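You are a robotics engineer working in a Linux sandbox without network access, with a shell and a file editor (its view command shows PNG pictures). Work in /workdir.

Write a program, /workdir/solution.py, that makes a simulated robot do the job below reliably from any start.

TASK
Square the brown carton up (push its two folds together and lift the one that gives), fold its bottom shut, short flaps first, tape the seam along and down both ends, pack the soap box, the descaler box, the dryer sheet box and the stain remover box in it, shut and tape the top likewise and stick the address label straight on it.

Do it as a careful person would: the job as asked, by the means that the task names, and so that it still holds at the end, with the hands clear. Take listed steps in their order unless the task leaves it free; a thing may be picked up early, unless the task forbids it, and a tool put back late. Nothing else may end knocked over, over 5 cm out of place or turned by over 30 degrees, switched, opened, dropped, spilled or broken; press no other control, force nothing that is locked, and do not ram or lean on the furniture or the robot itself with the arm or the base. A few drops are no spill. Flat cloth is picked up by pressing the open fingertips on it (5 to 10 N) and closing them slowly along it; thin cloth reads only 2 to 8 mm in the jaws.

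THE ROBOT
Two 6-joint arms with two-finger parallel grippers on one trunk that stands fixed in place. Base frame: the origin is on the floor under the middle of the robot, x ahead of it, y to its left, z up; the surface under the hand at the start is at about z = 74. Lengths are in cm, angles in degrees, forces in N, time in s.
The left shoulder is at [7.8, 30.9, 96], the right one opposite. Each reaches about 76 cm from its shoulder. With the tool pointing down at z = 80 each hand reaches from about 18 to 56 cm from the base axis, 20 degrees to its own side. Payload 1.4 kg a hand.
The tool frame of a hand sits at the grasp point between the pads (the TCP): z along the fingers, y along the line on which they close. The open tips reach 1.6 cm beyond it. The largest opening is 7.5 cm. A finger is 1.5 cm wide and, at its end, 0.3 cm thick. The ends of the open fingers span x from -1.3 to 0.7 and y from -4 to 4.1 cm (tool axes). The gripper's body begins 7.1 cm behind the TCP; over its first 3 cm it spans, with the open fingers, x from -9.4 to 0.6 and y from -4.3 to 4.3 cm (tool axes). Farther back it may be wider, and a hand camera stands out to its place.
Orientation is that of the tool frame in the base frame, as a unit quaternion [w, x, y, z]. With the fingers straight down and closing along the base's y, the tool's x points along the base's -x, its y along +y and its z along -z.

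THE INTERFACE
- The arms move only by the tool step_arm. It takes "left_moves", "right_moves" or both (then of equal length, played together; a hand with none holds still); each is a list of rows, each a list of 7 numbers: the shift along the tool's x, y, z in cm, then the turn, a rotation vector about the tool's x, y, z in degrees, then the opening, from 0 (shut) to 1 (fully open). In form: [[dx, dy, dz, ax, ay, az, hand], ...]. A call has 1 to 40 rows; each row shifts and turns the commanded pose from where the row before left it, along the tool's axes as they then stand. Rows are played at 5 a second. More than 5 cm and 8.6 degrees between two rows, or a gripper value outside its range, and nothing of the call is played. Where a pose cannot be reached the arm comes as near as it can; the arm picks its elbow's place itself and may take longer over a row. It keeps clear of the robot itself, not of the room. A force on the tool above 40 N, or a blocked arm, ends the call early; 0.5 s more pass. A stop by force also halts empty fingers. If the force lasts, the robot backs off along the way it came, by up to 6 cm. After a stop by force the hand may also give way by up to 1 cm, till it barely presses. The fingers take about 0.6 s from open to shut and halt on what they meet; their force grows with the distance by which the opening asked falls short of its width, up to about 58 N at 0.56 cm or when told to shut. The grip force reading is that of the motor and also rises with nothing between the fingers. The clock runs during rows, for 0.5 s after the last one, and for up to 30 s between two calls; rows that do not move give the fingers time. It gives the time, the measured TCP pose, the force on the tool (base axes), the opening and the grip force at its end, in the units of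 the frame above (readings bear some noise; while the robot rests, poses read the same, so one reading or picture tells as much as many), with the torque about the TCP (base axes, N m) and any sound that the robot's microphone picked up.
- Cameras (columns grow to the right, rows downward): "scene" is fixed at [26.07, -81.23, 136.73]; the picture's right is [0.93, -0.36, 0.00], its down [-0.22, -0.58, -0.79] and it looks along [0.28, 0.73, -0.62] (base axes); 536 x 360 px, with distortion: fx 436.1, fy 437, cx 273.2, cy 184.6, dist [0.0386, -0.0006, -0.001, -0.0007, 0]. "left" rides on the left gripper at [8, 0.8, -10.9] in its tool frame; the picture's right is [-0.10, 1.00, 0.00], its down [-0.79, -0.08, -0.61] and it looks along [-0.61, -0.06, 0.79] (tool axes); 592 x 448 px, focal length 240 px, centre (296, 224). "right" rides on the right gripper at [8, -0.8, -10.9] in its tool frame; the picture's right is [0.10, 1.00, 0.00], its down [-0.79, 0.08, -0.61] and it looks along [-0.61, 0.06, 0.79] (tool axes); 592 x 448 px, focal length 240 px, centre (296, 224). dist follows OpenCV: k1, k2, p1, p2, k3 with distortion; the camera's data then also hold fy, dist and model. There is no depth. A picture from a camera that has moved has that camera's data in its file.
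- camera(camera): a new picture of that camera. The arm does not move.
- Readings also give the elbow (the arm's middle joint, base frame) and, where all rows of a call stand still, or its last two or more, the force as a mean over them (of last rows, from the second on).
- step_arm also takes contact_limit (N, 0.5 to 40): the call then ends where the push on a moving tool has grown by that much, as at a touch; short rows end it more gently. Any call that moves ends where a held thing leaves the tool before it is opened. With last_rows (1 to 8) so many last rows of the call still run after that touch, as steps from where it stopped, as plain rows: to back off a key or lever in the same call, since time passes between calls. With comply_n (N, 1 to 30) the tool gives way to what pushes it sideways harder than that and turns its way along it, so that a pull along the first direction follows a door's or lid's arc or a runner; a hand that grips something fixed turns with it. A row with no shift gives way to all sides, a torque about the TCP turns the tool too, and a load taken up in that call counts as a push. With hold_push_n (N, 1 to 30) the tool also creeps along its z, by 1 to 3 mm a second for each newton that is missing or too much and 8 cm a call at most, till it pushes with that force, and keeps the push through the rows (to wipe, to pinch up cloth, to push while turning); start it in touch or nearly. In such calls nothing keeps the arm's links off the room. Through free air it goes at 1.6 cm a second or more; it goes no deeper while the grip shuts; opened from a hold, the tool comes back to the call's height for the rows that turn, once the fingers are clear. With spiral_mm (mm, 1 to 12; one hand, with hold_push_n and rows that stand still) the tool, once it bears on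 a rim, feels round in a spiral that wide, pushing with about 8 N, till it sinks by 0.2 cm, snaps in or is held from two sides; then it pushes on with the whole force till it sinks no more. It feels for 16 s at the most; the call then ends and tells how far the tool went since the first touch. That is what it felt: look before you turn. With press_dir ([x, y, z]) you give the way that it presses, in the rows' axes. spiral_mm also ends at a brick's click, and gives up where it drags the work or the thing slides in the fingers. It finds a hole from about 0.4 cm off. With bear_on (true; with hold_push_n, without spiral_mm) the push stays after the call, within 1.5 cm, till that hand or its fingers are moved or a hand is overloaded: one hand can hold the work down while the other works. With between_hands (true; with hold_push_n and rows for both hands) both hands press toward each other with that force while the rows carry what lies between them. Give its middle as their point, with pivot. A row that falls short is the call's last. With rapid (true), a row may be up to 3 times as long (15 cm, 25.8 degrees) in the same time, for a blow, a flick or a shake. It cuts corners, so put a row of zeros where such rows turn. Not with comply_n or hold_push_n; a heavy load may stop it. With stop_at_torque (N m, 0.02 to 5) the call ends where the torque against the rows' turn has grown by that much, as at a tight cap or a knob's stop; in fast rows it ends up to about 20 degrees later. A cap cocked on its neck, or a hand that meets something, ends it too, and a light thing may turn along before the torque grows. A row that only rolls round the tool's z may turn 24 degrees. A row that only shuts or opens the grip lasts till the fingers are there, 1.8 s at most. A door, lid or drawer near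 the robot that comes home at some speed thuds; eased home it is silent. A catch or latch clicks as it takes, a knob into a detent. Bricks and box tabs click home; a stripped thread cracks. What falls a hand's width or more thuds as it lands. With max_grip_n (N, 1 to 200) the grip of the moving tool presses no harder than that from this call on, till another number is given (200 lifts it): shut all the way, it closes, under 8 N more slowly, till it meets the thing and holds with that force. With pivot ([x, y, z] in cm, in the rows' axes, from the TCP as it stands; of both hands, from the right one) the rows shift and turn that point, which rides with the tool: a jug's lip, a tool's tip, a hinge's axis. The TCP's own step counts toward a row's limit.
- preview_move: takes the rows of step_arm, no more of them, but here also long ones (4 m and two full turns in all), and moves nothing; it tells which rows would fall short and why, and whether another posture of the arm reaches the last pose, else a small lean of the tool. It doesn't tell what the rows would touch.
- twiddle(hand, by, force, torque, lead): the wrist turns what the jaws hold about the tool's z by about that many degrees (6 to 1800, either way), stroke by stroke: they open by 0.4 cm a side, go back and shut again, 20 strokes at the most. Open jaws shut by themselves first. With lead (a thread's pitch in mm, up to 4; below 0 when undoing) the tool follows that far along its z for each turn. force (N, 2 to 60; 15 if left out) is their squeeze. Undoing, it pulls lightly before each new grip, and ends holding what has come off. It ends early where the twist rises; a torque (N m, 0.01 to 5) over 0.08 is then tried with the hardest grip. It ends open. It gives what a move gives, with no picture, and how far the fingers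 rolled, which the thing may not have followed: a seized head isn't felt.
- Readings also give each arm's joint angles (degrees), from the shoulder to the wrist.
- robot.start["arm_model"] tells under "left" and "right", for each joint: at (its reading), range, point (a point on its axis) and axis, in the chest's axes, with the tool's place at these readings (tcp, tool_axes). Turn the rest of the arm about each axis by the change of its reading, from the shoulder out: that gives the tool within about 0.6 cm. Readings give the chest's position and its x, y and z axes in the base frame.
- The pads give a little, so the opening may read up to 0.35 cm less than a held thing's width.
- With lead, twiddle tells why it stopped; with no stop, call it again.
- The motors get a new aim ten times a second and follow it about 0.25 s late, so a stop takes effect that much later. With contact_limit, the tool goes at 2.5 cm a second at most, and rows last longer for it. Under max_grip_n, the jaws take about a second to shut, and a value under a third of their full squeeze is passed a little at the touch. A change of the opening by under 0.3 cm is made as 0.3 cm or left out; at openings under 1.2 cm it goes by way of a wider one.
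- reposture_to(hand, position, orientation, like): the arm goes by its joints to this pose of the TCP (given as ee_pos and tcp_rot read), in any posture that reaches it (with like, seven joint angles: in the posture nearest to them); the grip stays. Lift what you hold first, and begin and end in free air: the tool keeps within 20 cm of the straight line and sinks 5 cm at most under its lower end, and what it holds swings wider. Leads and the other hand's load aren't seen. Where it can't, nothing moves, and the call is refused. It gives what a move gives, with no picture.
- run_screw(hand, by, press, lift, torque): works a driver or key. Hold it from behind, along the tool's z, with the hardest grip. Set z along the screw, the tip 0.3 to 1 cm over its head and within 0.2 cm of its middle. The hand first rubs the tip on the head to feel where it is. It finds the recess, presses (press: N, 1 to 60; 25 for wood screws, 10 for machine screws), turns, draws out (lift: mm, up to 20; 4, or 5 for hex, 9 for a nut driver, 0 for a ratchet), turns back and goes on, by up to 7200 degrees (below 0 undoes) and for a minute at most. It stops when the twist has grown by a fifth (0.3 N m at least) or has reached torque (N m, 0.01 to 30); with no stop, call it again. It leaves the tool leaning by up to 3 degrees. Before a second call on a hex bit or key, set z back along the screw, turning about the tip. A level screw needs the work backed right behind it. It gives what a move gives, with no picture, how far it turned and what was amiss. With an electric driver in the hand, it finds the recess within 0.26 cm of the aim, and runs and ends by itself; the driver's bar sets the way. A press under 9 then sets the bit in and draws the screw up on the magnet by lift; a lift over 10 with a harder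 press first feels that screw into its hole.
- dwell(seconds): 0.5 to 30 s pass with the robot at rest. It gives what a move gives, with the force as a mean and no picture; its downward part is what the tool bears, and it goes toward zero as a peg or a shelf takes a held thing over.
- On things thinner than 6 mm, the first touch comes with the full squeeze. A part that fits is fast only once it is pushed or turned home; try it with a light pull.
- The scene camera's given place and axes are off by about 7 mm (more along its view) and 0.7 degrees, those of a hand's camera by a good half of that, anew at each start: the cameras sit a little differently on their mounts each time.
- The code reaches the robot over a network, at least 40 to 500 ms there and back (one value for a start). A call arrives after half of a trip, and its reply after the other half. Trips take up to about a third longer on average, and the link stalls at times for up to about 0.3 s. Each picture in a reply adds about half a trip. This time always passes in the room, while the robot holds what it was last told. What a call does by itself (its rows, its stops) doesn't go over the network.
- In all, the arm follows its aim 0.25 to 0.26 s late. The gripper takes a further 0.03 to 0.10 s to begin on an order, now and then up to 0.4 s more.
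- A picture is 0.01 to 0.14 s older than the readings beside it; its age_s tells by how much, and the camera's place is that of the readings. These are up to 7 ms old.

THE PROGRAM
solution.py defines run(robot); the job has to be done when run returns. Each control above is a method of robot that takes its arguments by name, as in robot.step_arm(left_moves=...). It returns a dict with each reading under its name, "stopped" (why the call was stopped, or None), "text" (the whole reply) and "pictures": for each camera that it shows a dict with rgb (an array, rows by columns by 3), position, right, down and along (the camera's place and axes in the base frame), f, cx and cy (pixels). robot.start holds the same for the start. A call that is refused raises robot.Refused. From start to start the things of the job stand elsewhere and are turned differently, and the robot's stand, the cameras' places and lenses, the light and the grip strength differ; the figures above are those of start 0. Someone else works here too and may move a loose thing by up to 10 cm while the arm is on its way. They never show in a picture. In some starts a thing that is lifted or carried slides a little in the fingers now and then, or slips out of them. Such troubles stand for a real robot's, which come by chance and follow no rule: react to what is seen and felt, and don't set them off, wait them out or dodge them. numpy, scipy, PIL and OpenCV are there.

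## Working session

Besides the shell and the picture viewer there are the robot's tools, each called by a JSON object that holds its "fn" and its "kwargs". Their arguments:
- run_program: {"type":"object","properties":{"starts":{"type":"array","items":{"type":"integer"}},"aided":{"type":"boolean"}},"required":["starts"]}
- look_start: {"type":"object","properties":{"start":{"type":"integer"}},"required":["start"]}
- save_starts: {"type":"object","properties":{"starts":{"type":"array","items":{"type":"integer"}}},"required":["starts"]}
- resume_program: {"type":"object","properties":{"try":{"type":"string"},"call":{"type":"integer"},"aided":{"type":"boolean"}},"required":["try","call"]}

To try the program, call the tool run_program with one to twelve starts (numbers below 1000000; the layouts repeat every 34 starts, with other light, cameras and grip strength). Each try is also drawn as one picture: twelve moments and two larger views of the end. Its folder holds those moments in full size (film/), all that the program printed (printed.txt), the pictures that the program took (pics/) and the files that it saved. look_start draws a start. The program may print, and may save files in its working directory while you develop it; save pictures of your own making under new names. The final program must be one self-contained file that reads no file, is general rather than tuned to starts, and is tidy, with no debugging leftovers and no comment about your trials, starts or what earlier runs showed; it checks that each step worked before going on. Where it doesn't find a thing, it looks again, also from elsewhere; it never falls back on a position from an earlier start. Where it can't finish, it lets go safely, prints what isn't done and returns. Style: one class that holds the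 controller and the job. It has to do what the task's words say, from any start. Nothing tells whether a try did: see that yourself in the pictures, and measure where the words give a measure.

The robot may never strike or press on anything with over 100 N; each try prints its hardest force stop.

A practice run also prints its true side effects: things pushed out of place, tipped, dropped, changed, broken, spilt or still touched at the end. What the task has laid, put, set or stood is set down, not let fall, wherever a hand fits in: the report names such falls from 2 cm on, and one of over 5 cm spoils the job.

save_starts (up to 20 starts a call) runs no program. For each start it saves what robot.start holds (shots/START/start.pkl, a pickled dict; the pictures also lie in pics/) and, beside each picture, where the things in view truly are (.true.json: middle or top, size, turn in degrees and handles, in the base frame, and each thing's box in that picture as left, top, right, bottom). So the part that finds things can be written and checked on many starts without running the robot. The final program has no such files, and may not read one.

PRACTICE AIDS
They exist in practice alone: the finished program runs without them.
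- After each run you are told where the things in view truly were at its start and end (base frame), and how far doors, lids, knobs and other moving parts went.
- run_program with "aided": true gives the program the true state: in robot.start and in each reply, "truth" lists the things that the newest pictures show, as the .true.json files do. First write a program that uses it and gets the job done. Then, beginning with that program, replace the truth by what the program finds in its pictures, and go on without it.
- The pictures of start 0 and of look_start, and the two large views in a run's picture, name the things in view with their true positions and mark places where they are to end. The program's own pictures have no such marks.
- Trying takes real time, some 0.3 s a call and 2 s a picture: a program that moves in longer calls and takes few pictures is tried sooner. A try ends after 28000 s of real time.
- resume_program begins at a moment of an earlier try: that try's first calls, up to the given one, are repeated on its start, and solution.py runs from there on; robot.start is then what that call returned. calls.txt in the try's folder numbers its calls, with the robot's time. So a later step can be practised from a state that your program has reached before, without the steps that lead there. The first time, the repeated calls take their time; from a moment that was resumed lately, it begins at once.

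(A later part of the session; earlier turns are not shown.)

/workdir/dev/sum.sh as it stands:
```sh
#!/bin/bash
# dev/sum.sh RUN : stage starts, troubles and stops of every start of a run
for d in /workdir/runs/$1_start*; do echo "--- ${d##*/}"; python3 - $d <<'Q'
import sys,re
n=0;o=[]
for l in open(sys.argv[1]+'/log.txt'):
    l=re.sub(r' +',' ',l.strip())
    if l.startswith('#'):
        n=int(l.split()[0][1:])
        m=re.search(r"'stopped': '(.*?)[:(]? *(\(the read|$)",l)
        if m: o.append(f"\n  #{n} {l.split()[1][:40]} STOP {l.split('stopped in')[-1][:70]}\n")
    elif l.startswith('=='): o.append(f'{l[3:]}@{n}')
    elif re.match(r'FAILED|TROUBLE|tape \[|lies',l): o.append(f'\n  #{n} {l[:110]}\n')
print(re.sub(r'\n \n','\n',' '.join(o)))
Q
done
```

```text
truly, parts that move: brown carton left bottom flap turns from 90 (shut) to 0 (open) degrees: 0 at the start, -0.1 to 130 on the way, 89.8 at the end; brown carton front bottom flap turns from 90 (shut) to 0 (open) degrees: 0 at the start, -1.5 to 90.3 on the way, 90 at the end; brown carton left wall turns from 90 (shut) to 0 (open) degrees: 2 at the start, 2 to 135 on the way, 90.3 at the end; brown carton left top flap turns from 90 (shut) to 0 (open) degrees: 0 at the start, 0 to 130 on the way, 89.9 at the end; brown carton back bottom flap turns from 90 (shut) to 0 (open) degrees: 0 at the start, -1.9 to 90.3 on the way, 90 at the end; brown carton front top flap turns from 90 (shut) to 0 (open) degrees: 0 at the start, -1.6 to 90.3 on the way, 90.2 at the end; brown carton back wall turns from 90 (shut) to 0 (open) degrees: 178 at the start, 45 to 178 on the way, 89.7 at the end; brown carton right bottom flap turns from 90 (shut) to 0 (open) degrees: -0 at the start, -0 to 118.4 on the way, 89.8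 at the end

start 368: the program ran to its end; ended at 1288 s after 600 calls; force stops 0; side effects: none; picture: runs/092_start368/film.png
truly, at the start (base frame, cm): brown carton middle [44.5, -11.5, 74.2], turned -83.0 degrees; soap box middle [58.6, 26.0, 75.6], turned 147.0 degrees; brown carton inside top [40.1, -12.0, 81.8], turned -83.0 degrees; descaler box middle [47.1, 20.3, 76.1], turned -29.0 degrees; dryer sheet box middle [49.2, 10.4, 75.8], turned -10.0 degrees; stain remover box middle [67.3, -3.0, 75.8], turned -79.0 degrees; address label middle [70.3, 17.0, 81.5], turned -111.0 degrees; brown carton front bottom flap middle [35.7, -12.6, 74.2], turned to 0.0 degrees (shut 90.0, open 0.0); brown carton left bottom flap middle [35.7, -9.6, 74.8], turned to 0.0 degrees (shut 90.0, open 0.0); brown carton back bottom flap middle [37.5, -27.5, 75.1], turned to 0.0 degrees (shut 90.0, open 0.0); brown carton left wall middle [44.1, -8.5, 74.8], turned to 2.0 degrees (shut 90.0, open 0.0); brown carton back wall middle [46.3, -26.4, 75.1], turned to 178.0 degrees (shut 90.0, open 0.0); brown carton right bottom flap middle [38.3, -30.4, 74.4], turned to -0.0 degrees (shut 90.0, open 0.0); brown carton right wall middle [46.7, -29.4, 74.4], turned to 2.0 degrees (shut 90.0, open 0.0); brown carton left top flap middle [52.6, -7.5, 74.8], turned to 0.0 degrees (shut 90.0, open 0.0); brown carton front top flap middle [53.3, -10.4, 74.2], turned to 0.0 degrees (shut 90.0, open 0.0)
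truly, at the end (base frame, cm): brown carton middle [50.0, -14.9, 79.2], turned -49.0 degrees; address label middle [41.8, -22.0, 84.5], turned -140.0 degrees; pump housing middle [47.5, 46.0, 77.2], turned -90.0 degrees; pump gasket middle [54.9, 66.0, 81.3], turned -90.0 degrees; brown carton back wall middle [38.2, -24.8, 79.2], turned to 89.0 degrees (shut 90.0, open 0.0); brown carton back top flap middle [41.1, -22.3, 84.3], turned to 90.2 degrees (shut 90.0, open 0.0); scrap tray middle [59.4, 47.0, 75.2], turned -90.0 degrees; brown carton right top flap middle [48.6, -25.0, 83.9], turned to 89.9 degrees (shut 90.0, open 0.0)
truly, parts that move: brown carton front bottom flap turns from 90 (shut) to 0 (open) degrees: 0 at the start, -1.4 to 90.3 on the way, 90.1 at the end; brown carton left bottom flap turns from 90 (shut) to 0 (open) degrees: 0 at the start, -0.1 to 126.9 on the way, 89.7 at the end; brown carton back bottom flap turns from 90 (shut) to 0 (open) degrees: 0 at the start, -3.3 to 90.3 on the way, 90.1 at the end; brown carton left wall turns from 90 (shut) to 0 (open) degrees: 2 at the start, 2 to 135 on the way, 91 at the end; brown carton back wall turns from 90 (shut) to 0 (open) degrees: 178 at the start, 45 to 178 on the way, 89 at the end; brown carton right bottom flap turns from 90 (shut) to 0 (open) degrees: -0 at the start, -0 to 120.3 on the way, 89.8 at the end; brown carton right wall turns from 90 (shut) to 0 (open) degrees: 2 at the start, 2 to 135 on the way, 91 at the end; brown carton left top flap turns from 90 (shut) to 0 (open) degrees: 0 at the start, -1.3 to 124.3 on the way, 89.9 at the end

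start 369: the program ran to its end; ended at 271 s after 161 calls; force stops 1, the hardest at 40 N; side effects: none; picture: runs/092_start369/film.png
truly, at the start (base frame, cm): brown carton middle [46.6, -11.2, 74.2], turned -62.0 degrees; soap box middle [48.2, 6.8, 75.6], turned 3.0 degrees; brown carton inside top [42.7, -13.3, 81.8], turned -62.0 degrees; descaler box middle [35.6, 7.1, 76.1], turned -98.0 degrees; dryer sheet box middle [39.1, 17.9, 75.8], turned 86.0 degrees; stain remover box middle [67.1, -6.9, 75.8], turned 49.0 degrees; address label middle [60.4, 11.4, 81.5], turned -118.0 degrees; brown carton left bottom flap middle [37.7, -12.5, 74.8], turned to 0.0 degrees (shut 90.0, open 0.0); brown carton front bottom flap middle [38.8, -15.4, 74.2], turned to 0.0 degrees (shut 90.0, open 0.0); brown carton left wall middle [45.2, -8.5, 74.8], turned to 2.0 degrees (shut 90.0, open 0.0); brown carton back bottom flap middle [45.9, -28.6, 75.1], turned to 0.0 degrees (shut 90.0, open 0.0); brown carton left top flap middle [52.6, -4.5, 74.8], turned to 0.0 degrees (shut 90.0, open 0.0); brown carton right bottom flap middle [47.6, -31.0, 74.4], turned to -0.0 degrees (shut 90.0, open 0.0); brown carton back wall middle [53.7, -24.4, 75.1], turned to 178.0 degrees (shut 90.0, open 0.0); brown carton front top flap middle [54.4, -6.9, 74.2], turned to 0.0 degrees (shut 90.0, open 0.0); label feeder middle [62.7, 10.2, 77.7], turned -118.0 degrees
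truly, at the end (base frame, cm): brown carton middle [45.4, -7.5, 74.2], turned -64.0 degrees; soap box middle [53.1, 28.0, 75.6], turned -29.0 degrees; brown carton inside top [41.4, -9.5, 81.8], turned -64.0 degrees; descaler box middle [49.7, 18.9, 76.1], turned -30.0 degrees; dryer sheet box middle [39.1, 17.9, 75.8], turned 86.0 degrees; stain remover box middle [67.1, -6.9, 75.8], turned 49.0 degrees; address label middle [60.4, 11.4, 81.5], turned -118.0 degrees; brown carton left bottom flap middle [36.4, -8.6, 74.8], turned to 0.0 degrees (shut 90.0, open 0.0); brown carton front bottom flap middle [37.4, -11.4, 74.2], turned to 0.0 degrees (shut 90.0, open 0.0); brown carton back bottom flap middle [44.1, -24.9, 75.1], turned to 0.0 degrees (shut 90.0, open 0.0); brown carton right bottom flap middle [45.8, -27.4, 74.4], turned to -0.0 degrees (shut 90.0, open 0.0); brown carton left wall middle [44.1, -4.8, 74.8], turned to 2.0 degrees (shut 90.0, open 0.0); brown carton back wall middle [52.0, -20.9, 75.1], turned to 178.0 degrees (shut 90.0, open 0.0); pump housing middle [42.5, 46.0, 77.2], turned -90.0 degrees; brown carton left top flap middle [51.7, -1.0, 74.8], turned to 0.0 degrees (shut 90.0, open 0.0); brown carton front top flap middle [53.4, -3.6, 74.2], turned to 0.0 degrees (shut 90.0, open 0.0)
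truly, parts that move: brown carton left bottom flap turns from 90 (shut) to 0 (open) degrees: 0 at the start, 0 to 0 on the way, 0 at the end; brown carton front bottom flap turns from 90 (shut) to 0 (open) degrees: 0 at the start, 0 to 0 on the way, 0 at the end; brown carton left wall turns from 90 (shut) to 0 (open) degrees: 2 at the start, 2 to 2 on the way, 2 at the end; brown carton back bottom flap turns from 90 (shut) to 0 (open) degrees: 0 at the start, 0 to 0 on the way, 0 at the end; brown carton left top flap turns from 90 (shut) to 0 (open) degrees: 0 at the start, 0 to 0 on the way, 0 at the end; brown carton right bottom flap turns from 90 (shut) to 0 (open) degrees: -0 at the start, -0 to -0 on the way, -0 at the end; brown carton back wall turns from 90 (shut) to 0 (open) degrees: 178 at the start, 178 to 178 on the way, 178 at the end; brown carton front top flap turns from 90 (shut) to 0 (open) degrees: 0 at the start, 0 to 0 on the way, 0 at the end
FAILED square_up the folds did not give
```

```bash
cd /workdir; dev/sum.sh 092 | cut -c1-250 | grep -v "tape \[whole True\|lies 0\|tape \[1. 1.\] bare \[0. 0.\]" | grep -v "^ *$" | grep -v "^ *\(turn_over\|pack\|label_carton\)" | cut -c1-160; sed -n 1,60p runs/092_start348/log.txt | cut -c1-210
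```

```text
--- 092_start341
survey@0 clear_space@7 square_up@48 bring_to_work_spot@64 stand_up@77 
 fold_flaps@91 turn_for_taping@154 fold_near_flap@157 shut_far_flap@170 tape@180 
--- 092_start342
survey@0 clear_space@7 square_up@36 bring_to_work_spot@52 stand_up@65 
 fold_flaps@79 turn_for_taping@142 fold_near_flap@145 shut_far_flap@158 tape@168 
  #285 take_box:1855/move_box:1879/fetch:1952/p STOP  row 5 (left hand)': 'the held thing left the tool; the commanded pose
 fold_flaps@430 turn_for_taping@484 fold_near_flap@487 shut_far_flap@500 tape@510 
--- 092_start345
survey@0 clear_space@7 square_up@23 bring_to_work_spot@39 stand_up@52 
 fold_flaps@66 turn_for_taping@129 fold_near_flap@132 shut_far_flap@145 tape@155 
--- 092_start348
survey@0 clear_space@7 square_up@7 
  #21 open_tube:1148/square_up:1044 STOP  row 20 (right hand)': 'the arm was blocked (hand
  #38 FAILED square_up the carton is not standing as it should
--- 092_start350
survey@0 clear_space@7 square_up@48 bring_to_work_spot@64 stand_up@77 
 fold_flaps@91 turn_for_taping@153 fold_near_flap@156 shut_far_flap@169 tape@179 
  #198 travel:618/take_gun:1625/tape_seam:1698/ STOP  row 11 (right hand)': 'the held thing left the tool; the commanded p
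  #202 TROUBLE the tape gun is out of reach
  #211 tape [0. 0.] bare [1. 1.]
  #216 tape [0. 0.] bare [1. 1.]
  #216 TROUBLE the tape gun is out of reach
  #224 tape [0. 0.] bare [1. 1.]
  #228 tape [0. 0.] bare [1. 1.]
  #228 TROUBLE the tape gun is out of reach
  #236 tape [0. 0.] bare [1. 1.]
  #240 tape [0. 0.] bare [1. 1.]
  #240 TROUBLE the tape gun is out of reach
  #248 tape [0. 0.] bare [1. 1.]
  #252 tape [0. 0.] bare [1. 1.]
  #252 TROUBLE the tape gun is out of reach
  #260 tape [0. 0.] bare [1. 1.]
  #264 tape [0. 0.] bare [1. 1.]
  #264 FAILED tape the tape does not cover the seam and both ends
--- 092_start351
survey@0 clear_space@7 square_up@35 bring_to_work_spot@51 stand_up@64 
 fold_flaps@78 turn_for_taping@141 fold_near_flap@144 shut_far_flap@157 tape@167 
  #352 travel:618/put_in:1990/fetch:1952/pack:2 STOP  row 32 (right hand)': 'the held thing left the tool
 fold_flaps@468 turn_for_taping@523 fold_near_flap@526 shut_far_flap@539 tape@549 
  #607 tape [whole False
--- 092_start353
survey@0 clear_space@7 square_up@36 bring_to_work_spot@52 stand_up@65 
 fold_flaps@79 turn_for_taping@142 fold_near_flap@145 shut_far_flap@160 tape@170 
  #553 travel:618/take_gun:1625/tape_seam:1698/ STOP  row 1 (right hand)': 'the held thing left the tool; the commanded pos
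  #681 TROUBLE the tape gun could not be taken
  #688 tape [0.3 0. ] bare [0.7 1. ]
  #693 tape [0.3 0. ] bare [0.7 1. ]
  #819 TROUBLE the tape gun could not be taken
  #824 tape [0.3 0. ] bare [0.7 1. ]
  #829 tape [0.3 0. ] bare [0.7 1. ]
  #974 TROUBLE the tape gun could not be taken
  #979 tape [0.2 0. ] bare [0.8 1. ]
  #984 tape [0.1 0. ] bare [0.9 1. ]
  #1124 TROUBLE the tape gun could not be taken
  #1129 tape [0.2 0. ] bare [0.8 1. ]
  #1134 tape [0.2 0. ] bare [0.8 1. ]
  #1268 TROUBLE the tape gun could not be taken
  #1273 tape [0.3 0. ] bare [0.7 1. ]
  #1278 tape [0.3 0. ] bare [0.7 1. ]
  #1278 FAILED tape the tape does not cover the seam and both ends
--- 092_start364
survey@0 clear_space@7 square_up@23 bring_to_work_spot@39 stand_up@52 
 fold_flaps@66 turn_for_taping@128 fold_near_flap@131 shut_far_flap@144 tape@154 
  #251 lies -90 0 q0.82 [1. 1.]
--- 092_start366
survey@0 clear_space@7 square_up@50 bring_to_work_spot@66 stand_up@79 
 fold_flaps@93 turn_for_taping@156 fold_near_flap@159 shut_far_flap@172 tape@182 
--- 092_start367
survey@0 clear_space@7 square_up@23 bring_to_work_spot@48 stand_up@61 
 fold_flaps@75 turn_for_taping@138 fold_near_flap@141 shut_far_flap@154 tape@164 
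--- 092_start368
survey@0 clear_space@7 square_up@7 bring_to_work_spot@26 stand_up@39 
 fold_flaps@53 turn_for_taping@117 fold_near_flap@120 shut_far_flap@135 tape@145 
  #332 put_in:1995/fetch:1952/pack:2017 STOP  row 5 (right hand)': 'the held thing left the tool; the commanded pos
 fold_flaps@406 turn_for_taping@460 fold_near_flap@463 shut_far_flap@476 tape@486 
--- 092_start369
survey@0 clear_space@7 square_up@35 
  #43 open_tube:1142/square_up:1044 STOP  row 13 (right hand)': 'the arm was blocked; the commanded pose is now
  #64 open_tube:1142/square_up:1044 STOP  row 13 (right hand)': 'the arm was blocked; the commanded pose is now
  #85 open_tube:1142/square_up:1044 STOP  row 13 (right hand)': 'the arm was blocked; the commanded pose is now
  #106 open_tube:1142/square_up:1044 STOP  row 13 (right hand)': 'the arm was blocked (hand
  #127 open_tube:1142/square_up:1044 STOP  row 13 (right hand)': 'the arm was blocked; the commanded pose is now
  #148 open_tube:1142/square_up:1044 STOP  row 3 (right
  #158 FAILED square_up the folds did not give
CKPT survey call 0
== survey
#1 travel:618/look_round:702/survey:767 R[ 29.9 -45.5 102.9] e0.5 F2 g7.49 C[ 46.4 -15.6  74.6] y118 uz-1 w-0 sk88  
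#2 travel:618/look_round:702/survey:767 L[ 29.7   2.6 103.2] e0.5 F2 g7.49 C[ 46.5 -15.6  74.7] y118 uz-0 w-0 sk88  
#6 travel:618/look_round:702/survey:767 L[ 32.7  23.7 103.1] e0.5 F3 g7.49 C[ 46.4 -15.6  74.7] y118 uz-0 w2 sk88  
#7 travel:618/look_round:702/survey:767 R[ 32.5 -18.1 102.9] e0.2 F3 g7.49 C[ 46.5 -15.6  74.7] y118 uz0 w0 sk88  
   cart[ 0.2  0.1 -0.2] gun[ 0.4 -0.4  0.1] labe[ 0.4 -0.4 -0. ] soap[ 0.4 -0.6 -0.2] desc[ 0.6 -0.5 -0.3] drye[ 0.7 -0.4  0.5] stai[ 0.7 -0.5 -0.3] edge 31 back 75 left 45
   spot [ 43. -21.] gun [ 59.1 -44.6  22.1] flat [ 46.7 -15.5  74.6] 118 offsets [-0.1 -1.4  0.3 -3.2  2.2 -0.5 -0.2  1.  -1.2  2.5  1.4 -0.8]
CKPT clear_space call 10
== clear_space
CKPT square_up call 10
== square_up
#11 travel:618/open_tube:1120/square_up:1044 R[ 55.6 -33.9  79.8] e0.3 F6 g1.44 C[ 46.5 -15.6  74.7] y118 uz-0 w-0 sk88  
#12 travel:618/open_tube:1121/square_up:1044 L[36.6  1.3 80.2] e0.4 F2 g0.00 C[ 46.5 -15.6  74.7] y118 uz-0 w-0 sk88  
   saw folds True [ 0.5 -0.8 -0.6] q0.89 offsets [-0.2 -1.   0.5 -3.4  2.2 -0.5 -0.4  0.8 -1.1  2.5  1.3 -1. ]
#16 open_tube:1129/square_up:1044 L[36.6  0.3 74.5] e3.8 F11 g0.00 R[ 55.6 -34.6  74.8] e3.1 F9 g1.40 C[ 46.4 -15.5  74.6] y118 uz1 w0 sk88  
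       table left 0.32 lag 2.80
       table right 0.01 lag 2.74
#17 open_tube:1132/square_up:1044 L[37.3 -1.7 75.1] e4.2 F11 g0.00 R[ 54.6 -32.8  74.6] e6.6 F11 g1.36 C[ 46.5 -15.7  74.6] y119 uz1 w0 sk88  
       span 34.7
#18 open_tube:1142/square_up:1044 L[37.4 -2.3 75.2] e13.3 F24 g0.00 R[ 54.7 -32.4  74.7] e13.0 F21 g1.29 C[ 46.6 -15.8  74.6] y119 uz1 w0 sk88  
       span 33.8
#19 open_tube:1142/square_up:1044 L[37.4 -2.3 75.2] e13.3 F25 g0.00 R[ 54.7 -32.3  76.7] e13.3 F21 g1.29 C[ 46.6 -15.8  75.5] y119 uz-2 w1 sk88  
       span 33.7
#20 open_tube:1142/square_up:1044 L[37.3 -2.  75.1] e6.7 F19 g0.00 R[ 54.5 -31.9  81.5] e10.3 F16 g1.33 C[ 46.4 -15.5  78. ] y120 uz-10 w-0 sk88  
       span 34.2
#21 open_tube:1148/square_up:1044 L[35.9 -0.8 75.1] e2.2 F1 g0.00 R[ 59.4 -20.2  96.4] e18.4 F1 g1.44 C[ 50.8 -11.6  77.1] y141 uz3 w11 sk88  {'stopped': 'stopped in row 20 (right hand): the arm was blocked (ha
#22 reposture left moved 0.1 dt 0.8 
#23 reposture right moved 0.1 dt 0.8 
#24 open_tube:1151/square_up:1044 L[31.  11.1 85.9] e0.4 F2 g0.00 C[ 50.8 -11.7  76.7] y140 uz0 w10 sk88  
#25 open_tube:1152/square_up:1044 R[ 42.3 -10.7  82.4] e0.4 F1 g1.44 C[ 50.9 -11.7  76.7] y140 uz0 w10 sk88  
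#26 open_tube:1153/square_up:1044 R[ 52.8 -29.2  89.8] e0.1 F3 g1.44 C[ 50.8 -11.7  76.8] y140 uz0 w11 sk88  
#27 travel:618/go_and_look:693/look_at_carton:829/see_carton:835 L[ 33.6   9.3 100.8] e0.3 F2 g7.49 C[ 50.8 -11.7  76.7] y140 uz0 w10 sk88  
#28 travel:618/go_and_look:693/look_at_carton:829/see_carton:835 R[ 33.3 -29.5 101. ] e0.2 F3 g7.45 C[ 50.9 -11.7  76.7] y140 uz0 w10 sk88  
   low carton fit q0.28 [ 45.9  -9.3 130.8   2.1   0.    2.6]
   low carton fit q0.29 [ 45.9  -9.2 130.9   2.4   0.    2.6]
#32 travel:618/go_and_look:693/look_at_carton:829/see_carton:835 L[ 42.3  11.6 101. ] e0.3 F4 g7.49 C[ 50.9 -11.7  76.8] y140 uz0 w10 sk88  
#33 travel:618/go_and_look:693/look_at_carton:829/see_carton:835 R[ 30.3 -27.5 101.1] e0.1 F2 g7.45 C[ 50.9 -11.7  76.8] y140 uz0 w10 sk88  
   low carton fit q0.26 [ 48.3 -11.2 132.7  25.3   0.    2.9]
   low carton fit q0.19 [ 47.6  -8.1 140.5  -3.   -0.1   2. ]
#37 travel:618/go_and_look:693/look_at_carton:829/see_carton:835 L[ 27.3   4.4 101.1] e0.1 F1 g7.49 C[ 50.9 -11.7  76.8] y140 uz0 w10 sk88  
#38 travel:618/go_and_look:693/look_at_carton:829/see_carton:835 R[ 35.2 -30.4 100.8] e0.2 F3 g7.45 C[ 50.9 -11.7  76.8] y140 uz0 w10 sk88  
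   low carton fit q0.12 [ 47.3 -11.7 118.8 -21.    0.7   0.5]
   low carton fit q0.29 [ 48.3  -7.4 130.4   1.2   0.1   0.9]
FAILED square_up the carton is not standing as it should
```

```bash
cd /workdir && ls && wc -l src/*.py
```

```text
dev
pics
runs
shots
solution.py
src
src_073
src_074
src_075
src_077
src_079
src_082
src_085
src_086
src_089
start0
tmp
tools_mont.py
   158 src/a_base.py
    40 src/b_things.py
   192 src/b_vision.py
   240 src/c_control.py
   358 src/d_vision.py
  1161 src/e_job.py
  2149 total
```

```bash
cd /workdir && sed -n 1,235p src/e_job.py
```

```text
    # ------------------------------------------------------------------ the carton's state

    def choose_spot(self):
        """Where the carton is worked on: in reach of both hands, on the table and clear of the gun."""
        self.spot = (np.clip(self.table_edge + 12, 41, 45), np.clip(self.gun[1] + 19.5, -21, -16))
        self.taping_spot = (min(self.spot[0] + 1, 44), self.spot[1])
        self.lying_spot = (np.clip(self.table_edge + 21, 43.5, 46), -16)
        self.folding_spot = (max(self.table_edge + 9.2, 39), max(self.table_edge - 43, -13), FOLD_YAW)

    def set_carton(self, centre=None, axes=None, skew=None, upper=None, lower=None):
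        """Note the carton's pose, its skew from square and the flap angles at its two ends."""
        for name, value in (('centre', centre), ('axes', axes), ('skew', skew), ('upper', upper), ('lower', lower)):
            if value is not None:
                setattr(self, name, value)
        high, low = (HALF_HIGH + 0.3 + FLAP * max(0, cos(min(flaps))) for flaps in (self.upper, self.lower))
        half = vec(HALF_LONG + 0.2 + HALF_SHORT * abs(sin(self.skew)), HALF_SHORT * cos(self.skew) + 0.3, (high + low) / 2)
        self.obstacles['carton'] = (self.centre + self.axes[:, 2] * (high - low) / 2, self.axes, half)

    def at(self, u, v, w):
        """A point of the carton, measured from the middle between the upper short flaps' hinges."""
        return self.centre + self.axes @ vec(u + v * sin(self.skew), v * cos(self.skew), w + SHORT_HINGE)

    def strayed(self, place, yaw, allowed):
        return norm(self.centre[:2] - place) > allowed or abs(heading(self.axes[:, 0]) - yaw) > 10

    def rate(self, hand, options, poses, ignore=(), room=1.5):
        """Of the (cost, option) pairs, the best one, counting how well its poses (tip, axes, opening) are in reach and clear."""
        best_cost, best = np.inf, None
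        for cost, option in sorted(options, key=lambda pair: pair[0]):
            trouble = 0
            for p, axes, opening in poses(option):
                q, margin = self.posture(hand, p, axes)
                gap = self.clearance(hand, q, opening, ignore) if margin > 2 else -np.inf
                trouble = max(trouble, 0.015 * max(0, 18 - margin)**2 + 3 * max(0, room - gap)**2)
                if cost + trouble >= best_cost:
                    break
            else:
                best_cost, best = cost + trouble, option
        return best_cost, best

    def choose(self, hand, *choice, **how):
        option = self.rate(hand, *choice, **how)[1]
        if option is None:
            raise RuntimeError(f'the place is out of the {hand} hand\'s reach')
        return option

    # ------------------------------------------------------------------ squaring up

    def square_up(self):
        for spread in (1.45, 1.0, 1.9, 0.6, 1.45, 2.3):
            for attempt in range(3):
                if self.plan_squaring()[0] < 8 + 4 * attempt or not self.slide_flat_carton():
                    break
                self.clear_space()
            if self.open_tube(spread):
                return
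            self.find_flat_carton()
            self.clear_space()
        raise RuntimeError('the folds did not give')

    def plan_squaring(self):
        """How awkward the folds are to reach; where along the left one to push and with what axes; the right hand's axes."""
        frame, fold = self.fold_frame()
        options = [(0.1 * abs(x) + 0.04 * abs(tilt - 35) + 0.05 * abs(ahead), (x, rot(X, -tilt) @ down(0, ahead)))
                   for x in (0, -1.5, 1.5, -3, 3) for tilt in (35, 28, 42) for ahead in (0, 10, -10)]
        left = self.rate(LEFT, options, lambda o: [(fold + frame @ vec(o[0], y, 0.3), frame @ o[1], 0) for y in (0, 1.5)], ('carton', 'table', 'arm'))
        x = left[1][0] / 2 if left[1] else 0
        options = [(0.1 * ahead + 0.3 * (25 - tilt), rot(X, tilt) @ down(0, ahead)) for tilt in (25, 20, 15) for ahead in (0, 8, 16, 24, 32)]
        right = self.rate(RIGHT, options, lambda tool: [(fold + frame @ vec(x, y, z), frame @ tool, 0.2) for y, z in ((-38, 6), (-37, 1), (-24, 16))],
                          ('carton', 'table', 'arm'), 0.5)
        return left[0] + right[0], left[1], right[1]

    def slide_flat_carton(self):
        """Drag the flat carton under both hands' fingertips to where its folds are easier to reach. False if there is no such place."""
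        start = vec(*self.centre[:2], heading(self.axes[:, 0]))
        others = [box for name, box in self.obstacles.items() if name != 'carton']
        sheet = vec(*product(np.linspace(-18, 18, 13), np.linspace(-12.4, 12.4, 9), [0]))

        def place(pose, points):
            return vec(*pose[:2], TABLE + 1) + points @ rot(Z, pose[2]).T

        def cost(goal):
            if min(box_distance(place(start + (goal - start) * t, sheet), *others).min() - t for t in (0.3, 0.6, 1)) < 0:
                return np.inf
            self.take_carton_pose(*goal, FLAT_SKEW)
            return self.plan_squaring()[0] + 0.25 * norm((goal - start) * vec(1, 1, 0.2)) + max(0, self.table_edge + 14 - goal[0])

        goals = [start + step for step in product((0, -3, -6, -9), (0, -3, 3, -6, 6), vec(0, 0.5, 1) * (FOLD_YAW - start[2]))]
        goal = min(goals, key=cost)
        self.take_carton_pose(*start, FLAT_SKEW)
        if goal is goals[0]:
            return False
        grips = {}
        for hand, side in ((LEFT, 1), (RIGHT, -1)):
            options = [(0.3 * (15 - u) + 0.2 * v + 0.04 * tilt, (vec(side * u, v, 0), down(heading(self.centre - MOUNT[hand]), tilt)))
                       for u in (15, 12, 9) for v in (0, 3, 8) for tilt in (10, 25, 40)]
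            grips[hand] = self.choose(hand, options, lambda o: [(place(pose, o[0]), o[1], 0) for pose in (start, goal)], ('carton', 'table', 'arm'))
            self.travel(hand, place(start, grips[hand][0]) + 5 * Z, grips[hand][1], 0)

        def pressed(hand, t, force):
            point, axes = grips[hand]
            pull = place(goal, point) - place(start, point)
            return pushing(hand, place(start + (goal - start) * t, point), axes, force * (0.4 * (t > 0) * pull / max(norm(pull), 2) - Z))

        self.move(**{hand: [pressed(hand, t, force) for t, force in ((0, 0), (0, 7), (0.1, 7), (0.5, 7), (1, 7))] for hand in OTHER}, step=0.8, wait=2)
        self.move(**{hand: [(self.tip(hand) + rise * Z, grips[hand][1]) for rise in (0, 6)] for hand in OTHER}, step=1.5)
        self.find_flat_carton(self.look_at_carton())
        return True

    def open_tube(self, spread):
        """Push the folds together, lift the right one and bend the creases past square."""
        frame, left_fold = self.fold_frame()
        cost, left_grip, right_tool = self.plan_squaring()
        if cost > 30:
            raise RuntimeError('the folds are out of reach')
        x, left_tool = left_grip

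        def place(x, y, z):
            return left_fold + frame @ vec(x, y, z)

        corner = TIP + (spread / 2 + 0.3) * Y
        seam = (spread + 0.6) * right_tool[2, 1]

        def left(y, force):
            return pushing(LEFT, place(x, y, 0.2), frame @ left_tool, frame @ force)

        def right(y, z, force):
            p, axes = pushing(RIGHT, place(x / 2, y, z), frame @ right_tool, frame @ force, point=corner)
            return p + axes @ (TIP - corner), axes

        self.travel(RIGHT, place(x / 2, -37.7, 6), frame @ right_tool, spread / 7.5, corner)
        self.travel(LEFT, place(x, 1.5, 6), frame @ left_tool, 0)
        planned = left_fold
        if not self.glance(LEFT, RIGHT):
            return False
        self.set_carton(skew=FLAT_SKEW)
        frame, left_fold = self.fold_frame()
        if norm(left_fold - planned) > 3:
            return False
        self.move([left(1.5, Z), left(1.5, -6 * Z)], [right(-37.7, seam + 1, ZERO), right(-37.7, seam, -6 * Z)], step=1, wait=1)
        self.feel_table(LEFT)
        self.feel_table(RIGHT)
        self.move([left(0, -2 * Y - 5 * Z), left(0, -10 * Y - 4 * Z)],
                  [right(-35.8, seam, 2 * Y - 4 * Z), right(-35.4, seam, 10 * Y - 3 * Z)], step=0.6, wait=2)
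        start, contact = frame.T @ (self.tip(LEFT) - left_fold), frame.T @ (self.tip(RIGHT, corner) - left_fold)

        def arc(angle, force, radius=15):
            p = contact + vec(0, 15 - radius * cos(angle), radius * sin(angle) - 15 * sin(2))
            return p[1], p[2], force * (start - p) * vec(0, 1, 1) / norm(start - p)

        # Each stage: the angles with their forces, and the distance of the tips below which one has slipped.
        for steps, least in (([], 33.3), ([(2, 27)], 32), ([(6, 27), (12, 27)], 31.5), ([(20, 22), (32, 15)], 30.5)):
            moved = not steps or self.move([left(start[1], (2 - force) * Y - 4 * Z) for _, force in steps], [right(*arc(*s)) for s in steps], step=1, wait=2)
            self.trace(f'span {norm(self.tip(RIGHT, corner) - self.tip(LEFT)):.1f}')
            if not moved or norm(self.tip(RIGHT, corner) - self.tip(LEFT)) < least:
                self.leave_folds()
                return False
        steps = [(45, 8), (60, 4), (75, 2), (90, 1), (105, 1), (118, 1)]
        self.move([left(start[1], -force * Y - 3 * Z) for _, force in steps], [right(*arc(a, f, 14.5)) for a, f in steps], step=1.2, wait=1)
        aside = self.choose(LEFT, [(0.1 * back, place(x - back, 14, 12)) for back in (0, 4, 8, 12, 16)],
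                          lambda p: [(p, frame @ left_tool, 0)], ('carton', 'arm'))
        self.move(left=[(place(x, 5, 6), frame @ left_tool), (aside, None)])
        self.move(right=[right(*arc(a, 0, 14)[:2], -3 * Z) for a in (126, 134, 140)], step=1, wait=10)
        self.move(right=[right(*arc(a, 0, radius)) for a, radius in ((130, 14.5), (118, 14.8), (106, 15.2), (94, 16), (78, 17.5), (55, 19))], step=1.5)
        self.set_carton(place(0, -11, HALF_SHORT), skew=6)
        self.see_carton(skews=(0, -12, 12, 24))
        return True

    def fold_frame(self):
        """Axes of the flat carton, y towards its left fold, and the middle of that fold."""
        frame = rot(Z, heading(self.axes[:, 0]) - 90)
        return frame, vec(*self.centre[:2], TABLE) + sum(CREASES) * frame[:, 1]

    def leave_folds(self):
        outward = self.axes[:, 0]
        self.move(*[[(self.tip(hand) + side * outward + rise * Z, self.pose(hand)[1]) for rise in (0, 8)]
                    for hand, side in ((LEFT, 1), (RIGHT, -1))], step=1.5)

    def bring_to_work_spot(self):
        """Slide the lying tube, held low between the fingertips, to the free part of the table."""
        yaw, foot = heading(self.axes[:, 0]), HALF_SHORT * sin(self.skew)
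        start, goal = vec(*self.centre[:2], TABLE + 1.6) + self.axes[:, 0] * foot, vec(*self.lying_spot, TABLE + 1.6)
        if norm(goal - start) > 2.5 or abs(yaw - FOLD_YAW) > 5:
            self.carry([(start + (goal - start) * t, yaw + (FOLD_YAW - yaw) * t, 0, 5) for t in (0, 0.33, 0.67, 1)], self.skew)
            self.set_carton(vec(goal[0], goal[1] - foot, self.centre[2]), rot(Z, FOLD_YAW) @ rot(X, -90))
            self.see_carton(skews=(0, -12, 12))

    def stand_up(self):
        for attempt in range(4):
            self.bring_to_work_spot()
            self.lift_by_flap()
            self.see_how_it_lies()
            if self.axes[2, 2] > 0.5:
                return
        raise RuntimeError('the carton did not stand up')

    def lift_by_flap(self):
        """Lift the lying tube by its upper bottom flap and stand it on its other end."""
        frame = rot(Z, heading(self.axes[:, 0]) - 90)
        reach = HALF_HIGH + FLAP
        pivot = vec(*self.centre[:2], TABLE) + frame @ vec(reach, -1, 0)
        edge = vec(-2 * reach, 0, 2 * HALF_SHORT * cos(self.skew) - 0.2)

        def tool(pitch):
            return frame @ rot(Y, pitch - 90) @ down(90, 33)

        def scoop(pitch):
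            opening = 1 - pitch / 50
            return (pivot + frame @ (rot(Y, pitch) @ edge + rot(Y, 45) @ vec(3.7, 0, 3.75 * opening)), tool(45), opening)

        first = scoop(0)[0] - 1.2 * Z
        self.travel(RIGHT, first + vec(-8, -1.5, 3.5), tool(45), 1)
        self.reach(RIGHT, (first + vec(-5.5, -1, 2.5),), (first,))
        self.move(right=[scoop(pitch) for pitch in range(5, 46, 5)], step=2, wait=1)
        self.grip(RIGHT, 0)
        held, caught = scoop(45)[0], self.pinches(RIGHT)
        self.set_carton(vec(self.folding_spot[0], -13, TABLE + reach), rot(Z, FOLD_YAW))
        end = self.at(CREASES[1] * sin(self.skew) - 1, -7.5, 4)
        way = [(held + vec(-3, 0, 2), tool(53)), (end + vec(-2, 0, 3.5), tool(75)), (end + 1.2 * Z, self.axes @ rot(X, -4) @ down(0, 33))]
        if caught and self.move(right=way, step=1.5, turn=4, wait=1):
            self.move(right=(end, None), step=1, wait=1)
            self.leave_far_flap()
        else:
            self.grip(RIGHT, 0.6)
            self.move(right=(self.tip(RIGHT) + vec(-7, 0, 7), None), step=2)

    # ------------------------------------------------------------------ folding

    def fold(self, hand, hinge, inward, tool, end, hold, force=2.5, ease=11, angle=0):
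        """Push a flap over with the fingertips, following it round, while the other hand holds the carton.

        tool(angle) gives the hand's axes and its place along the hinge, hold(angle) the other hand's
        place, axes and moment. Easing off now and then lets a flap that rubs square the tube.
        Returns the angle reached.
```

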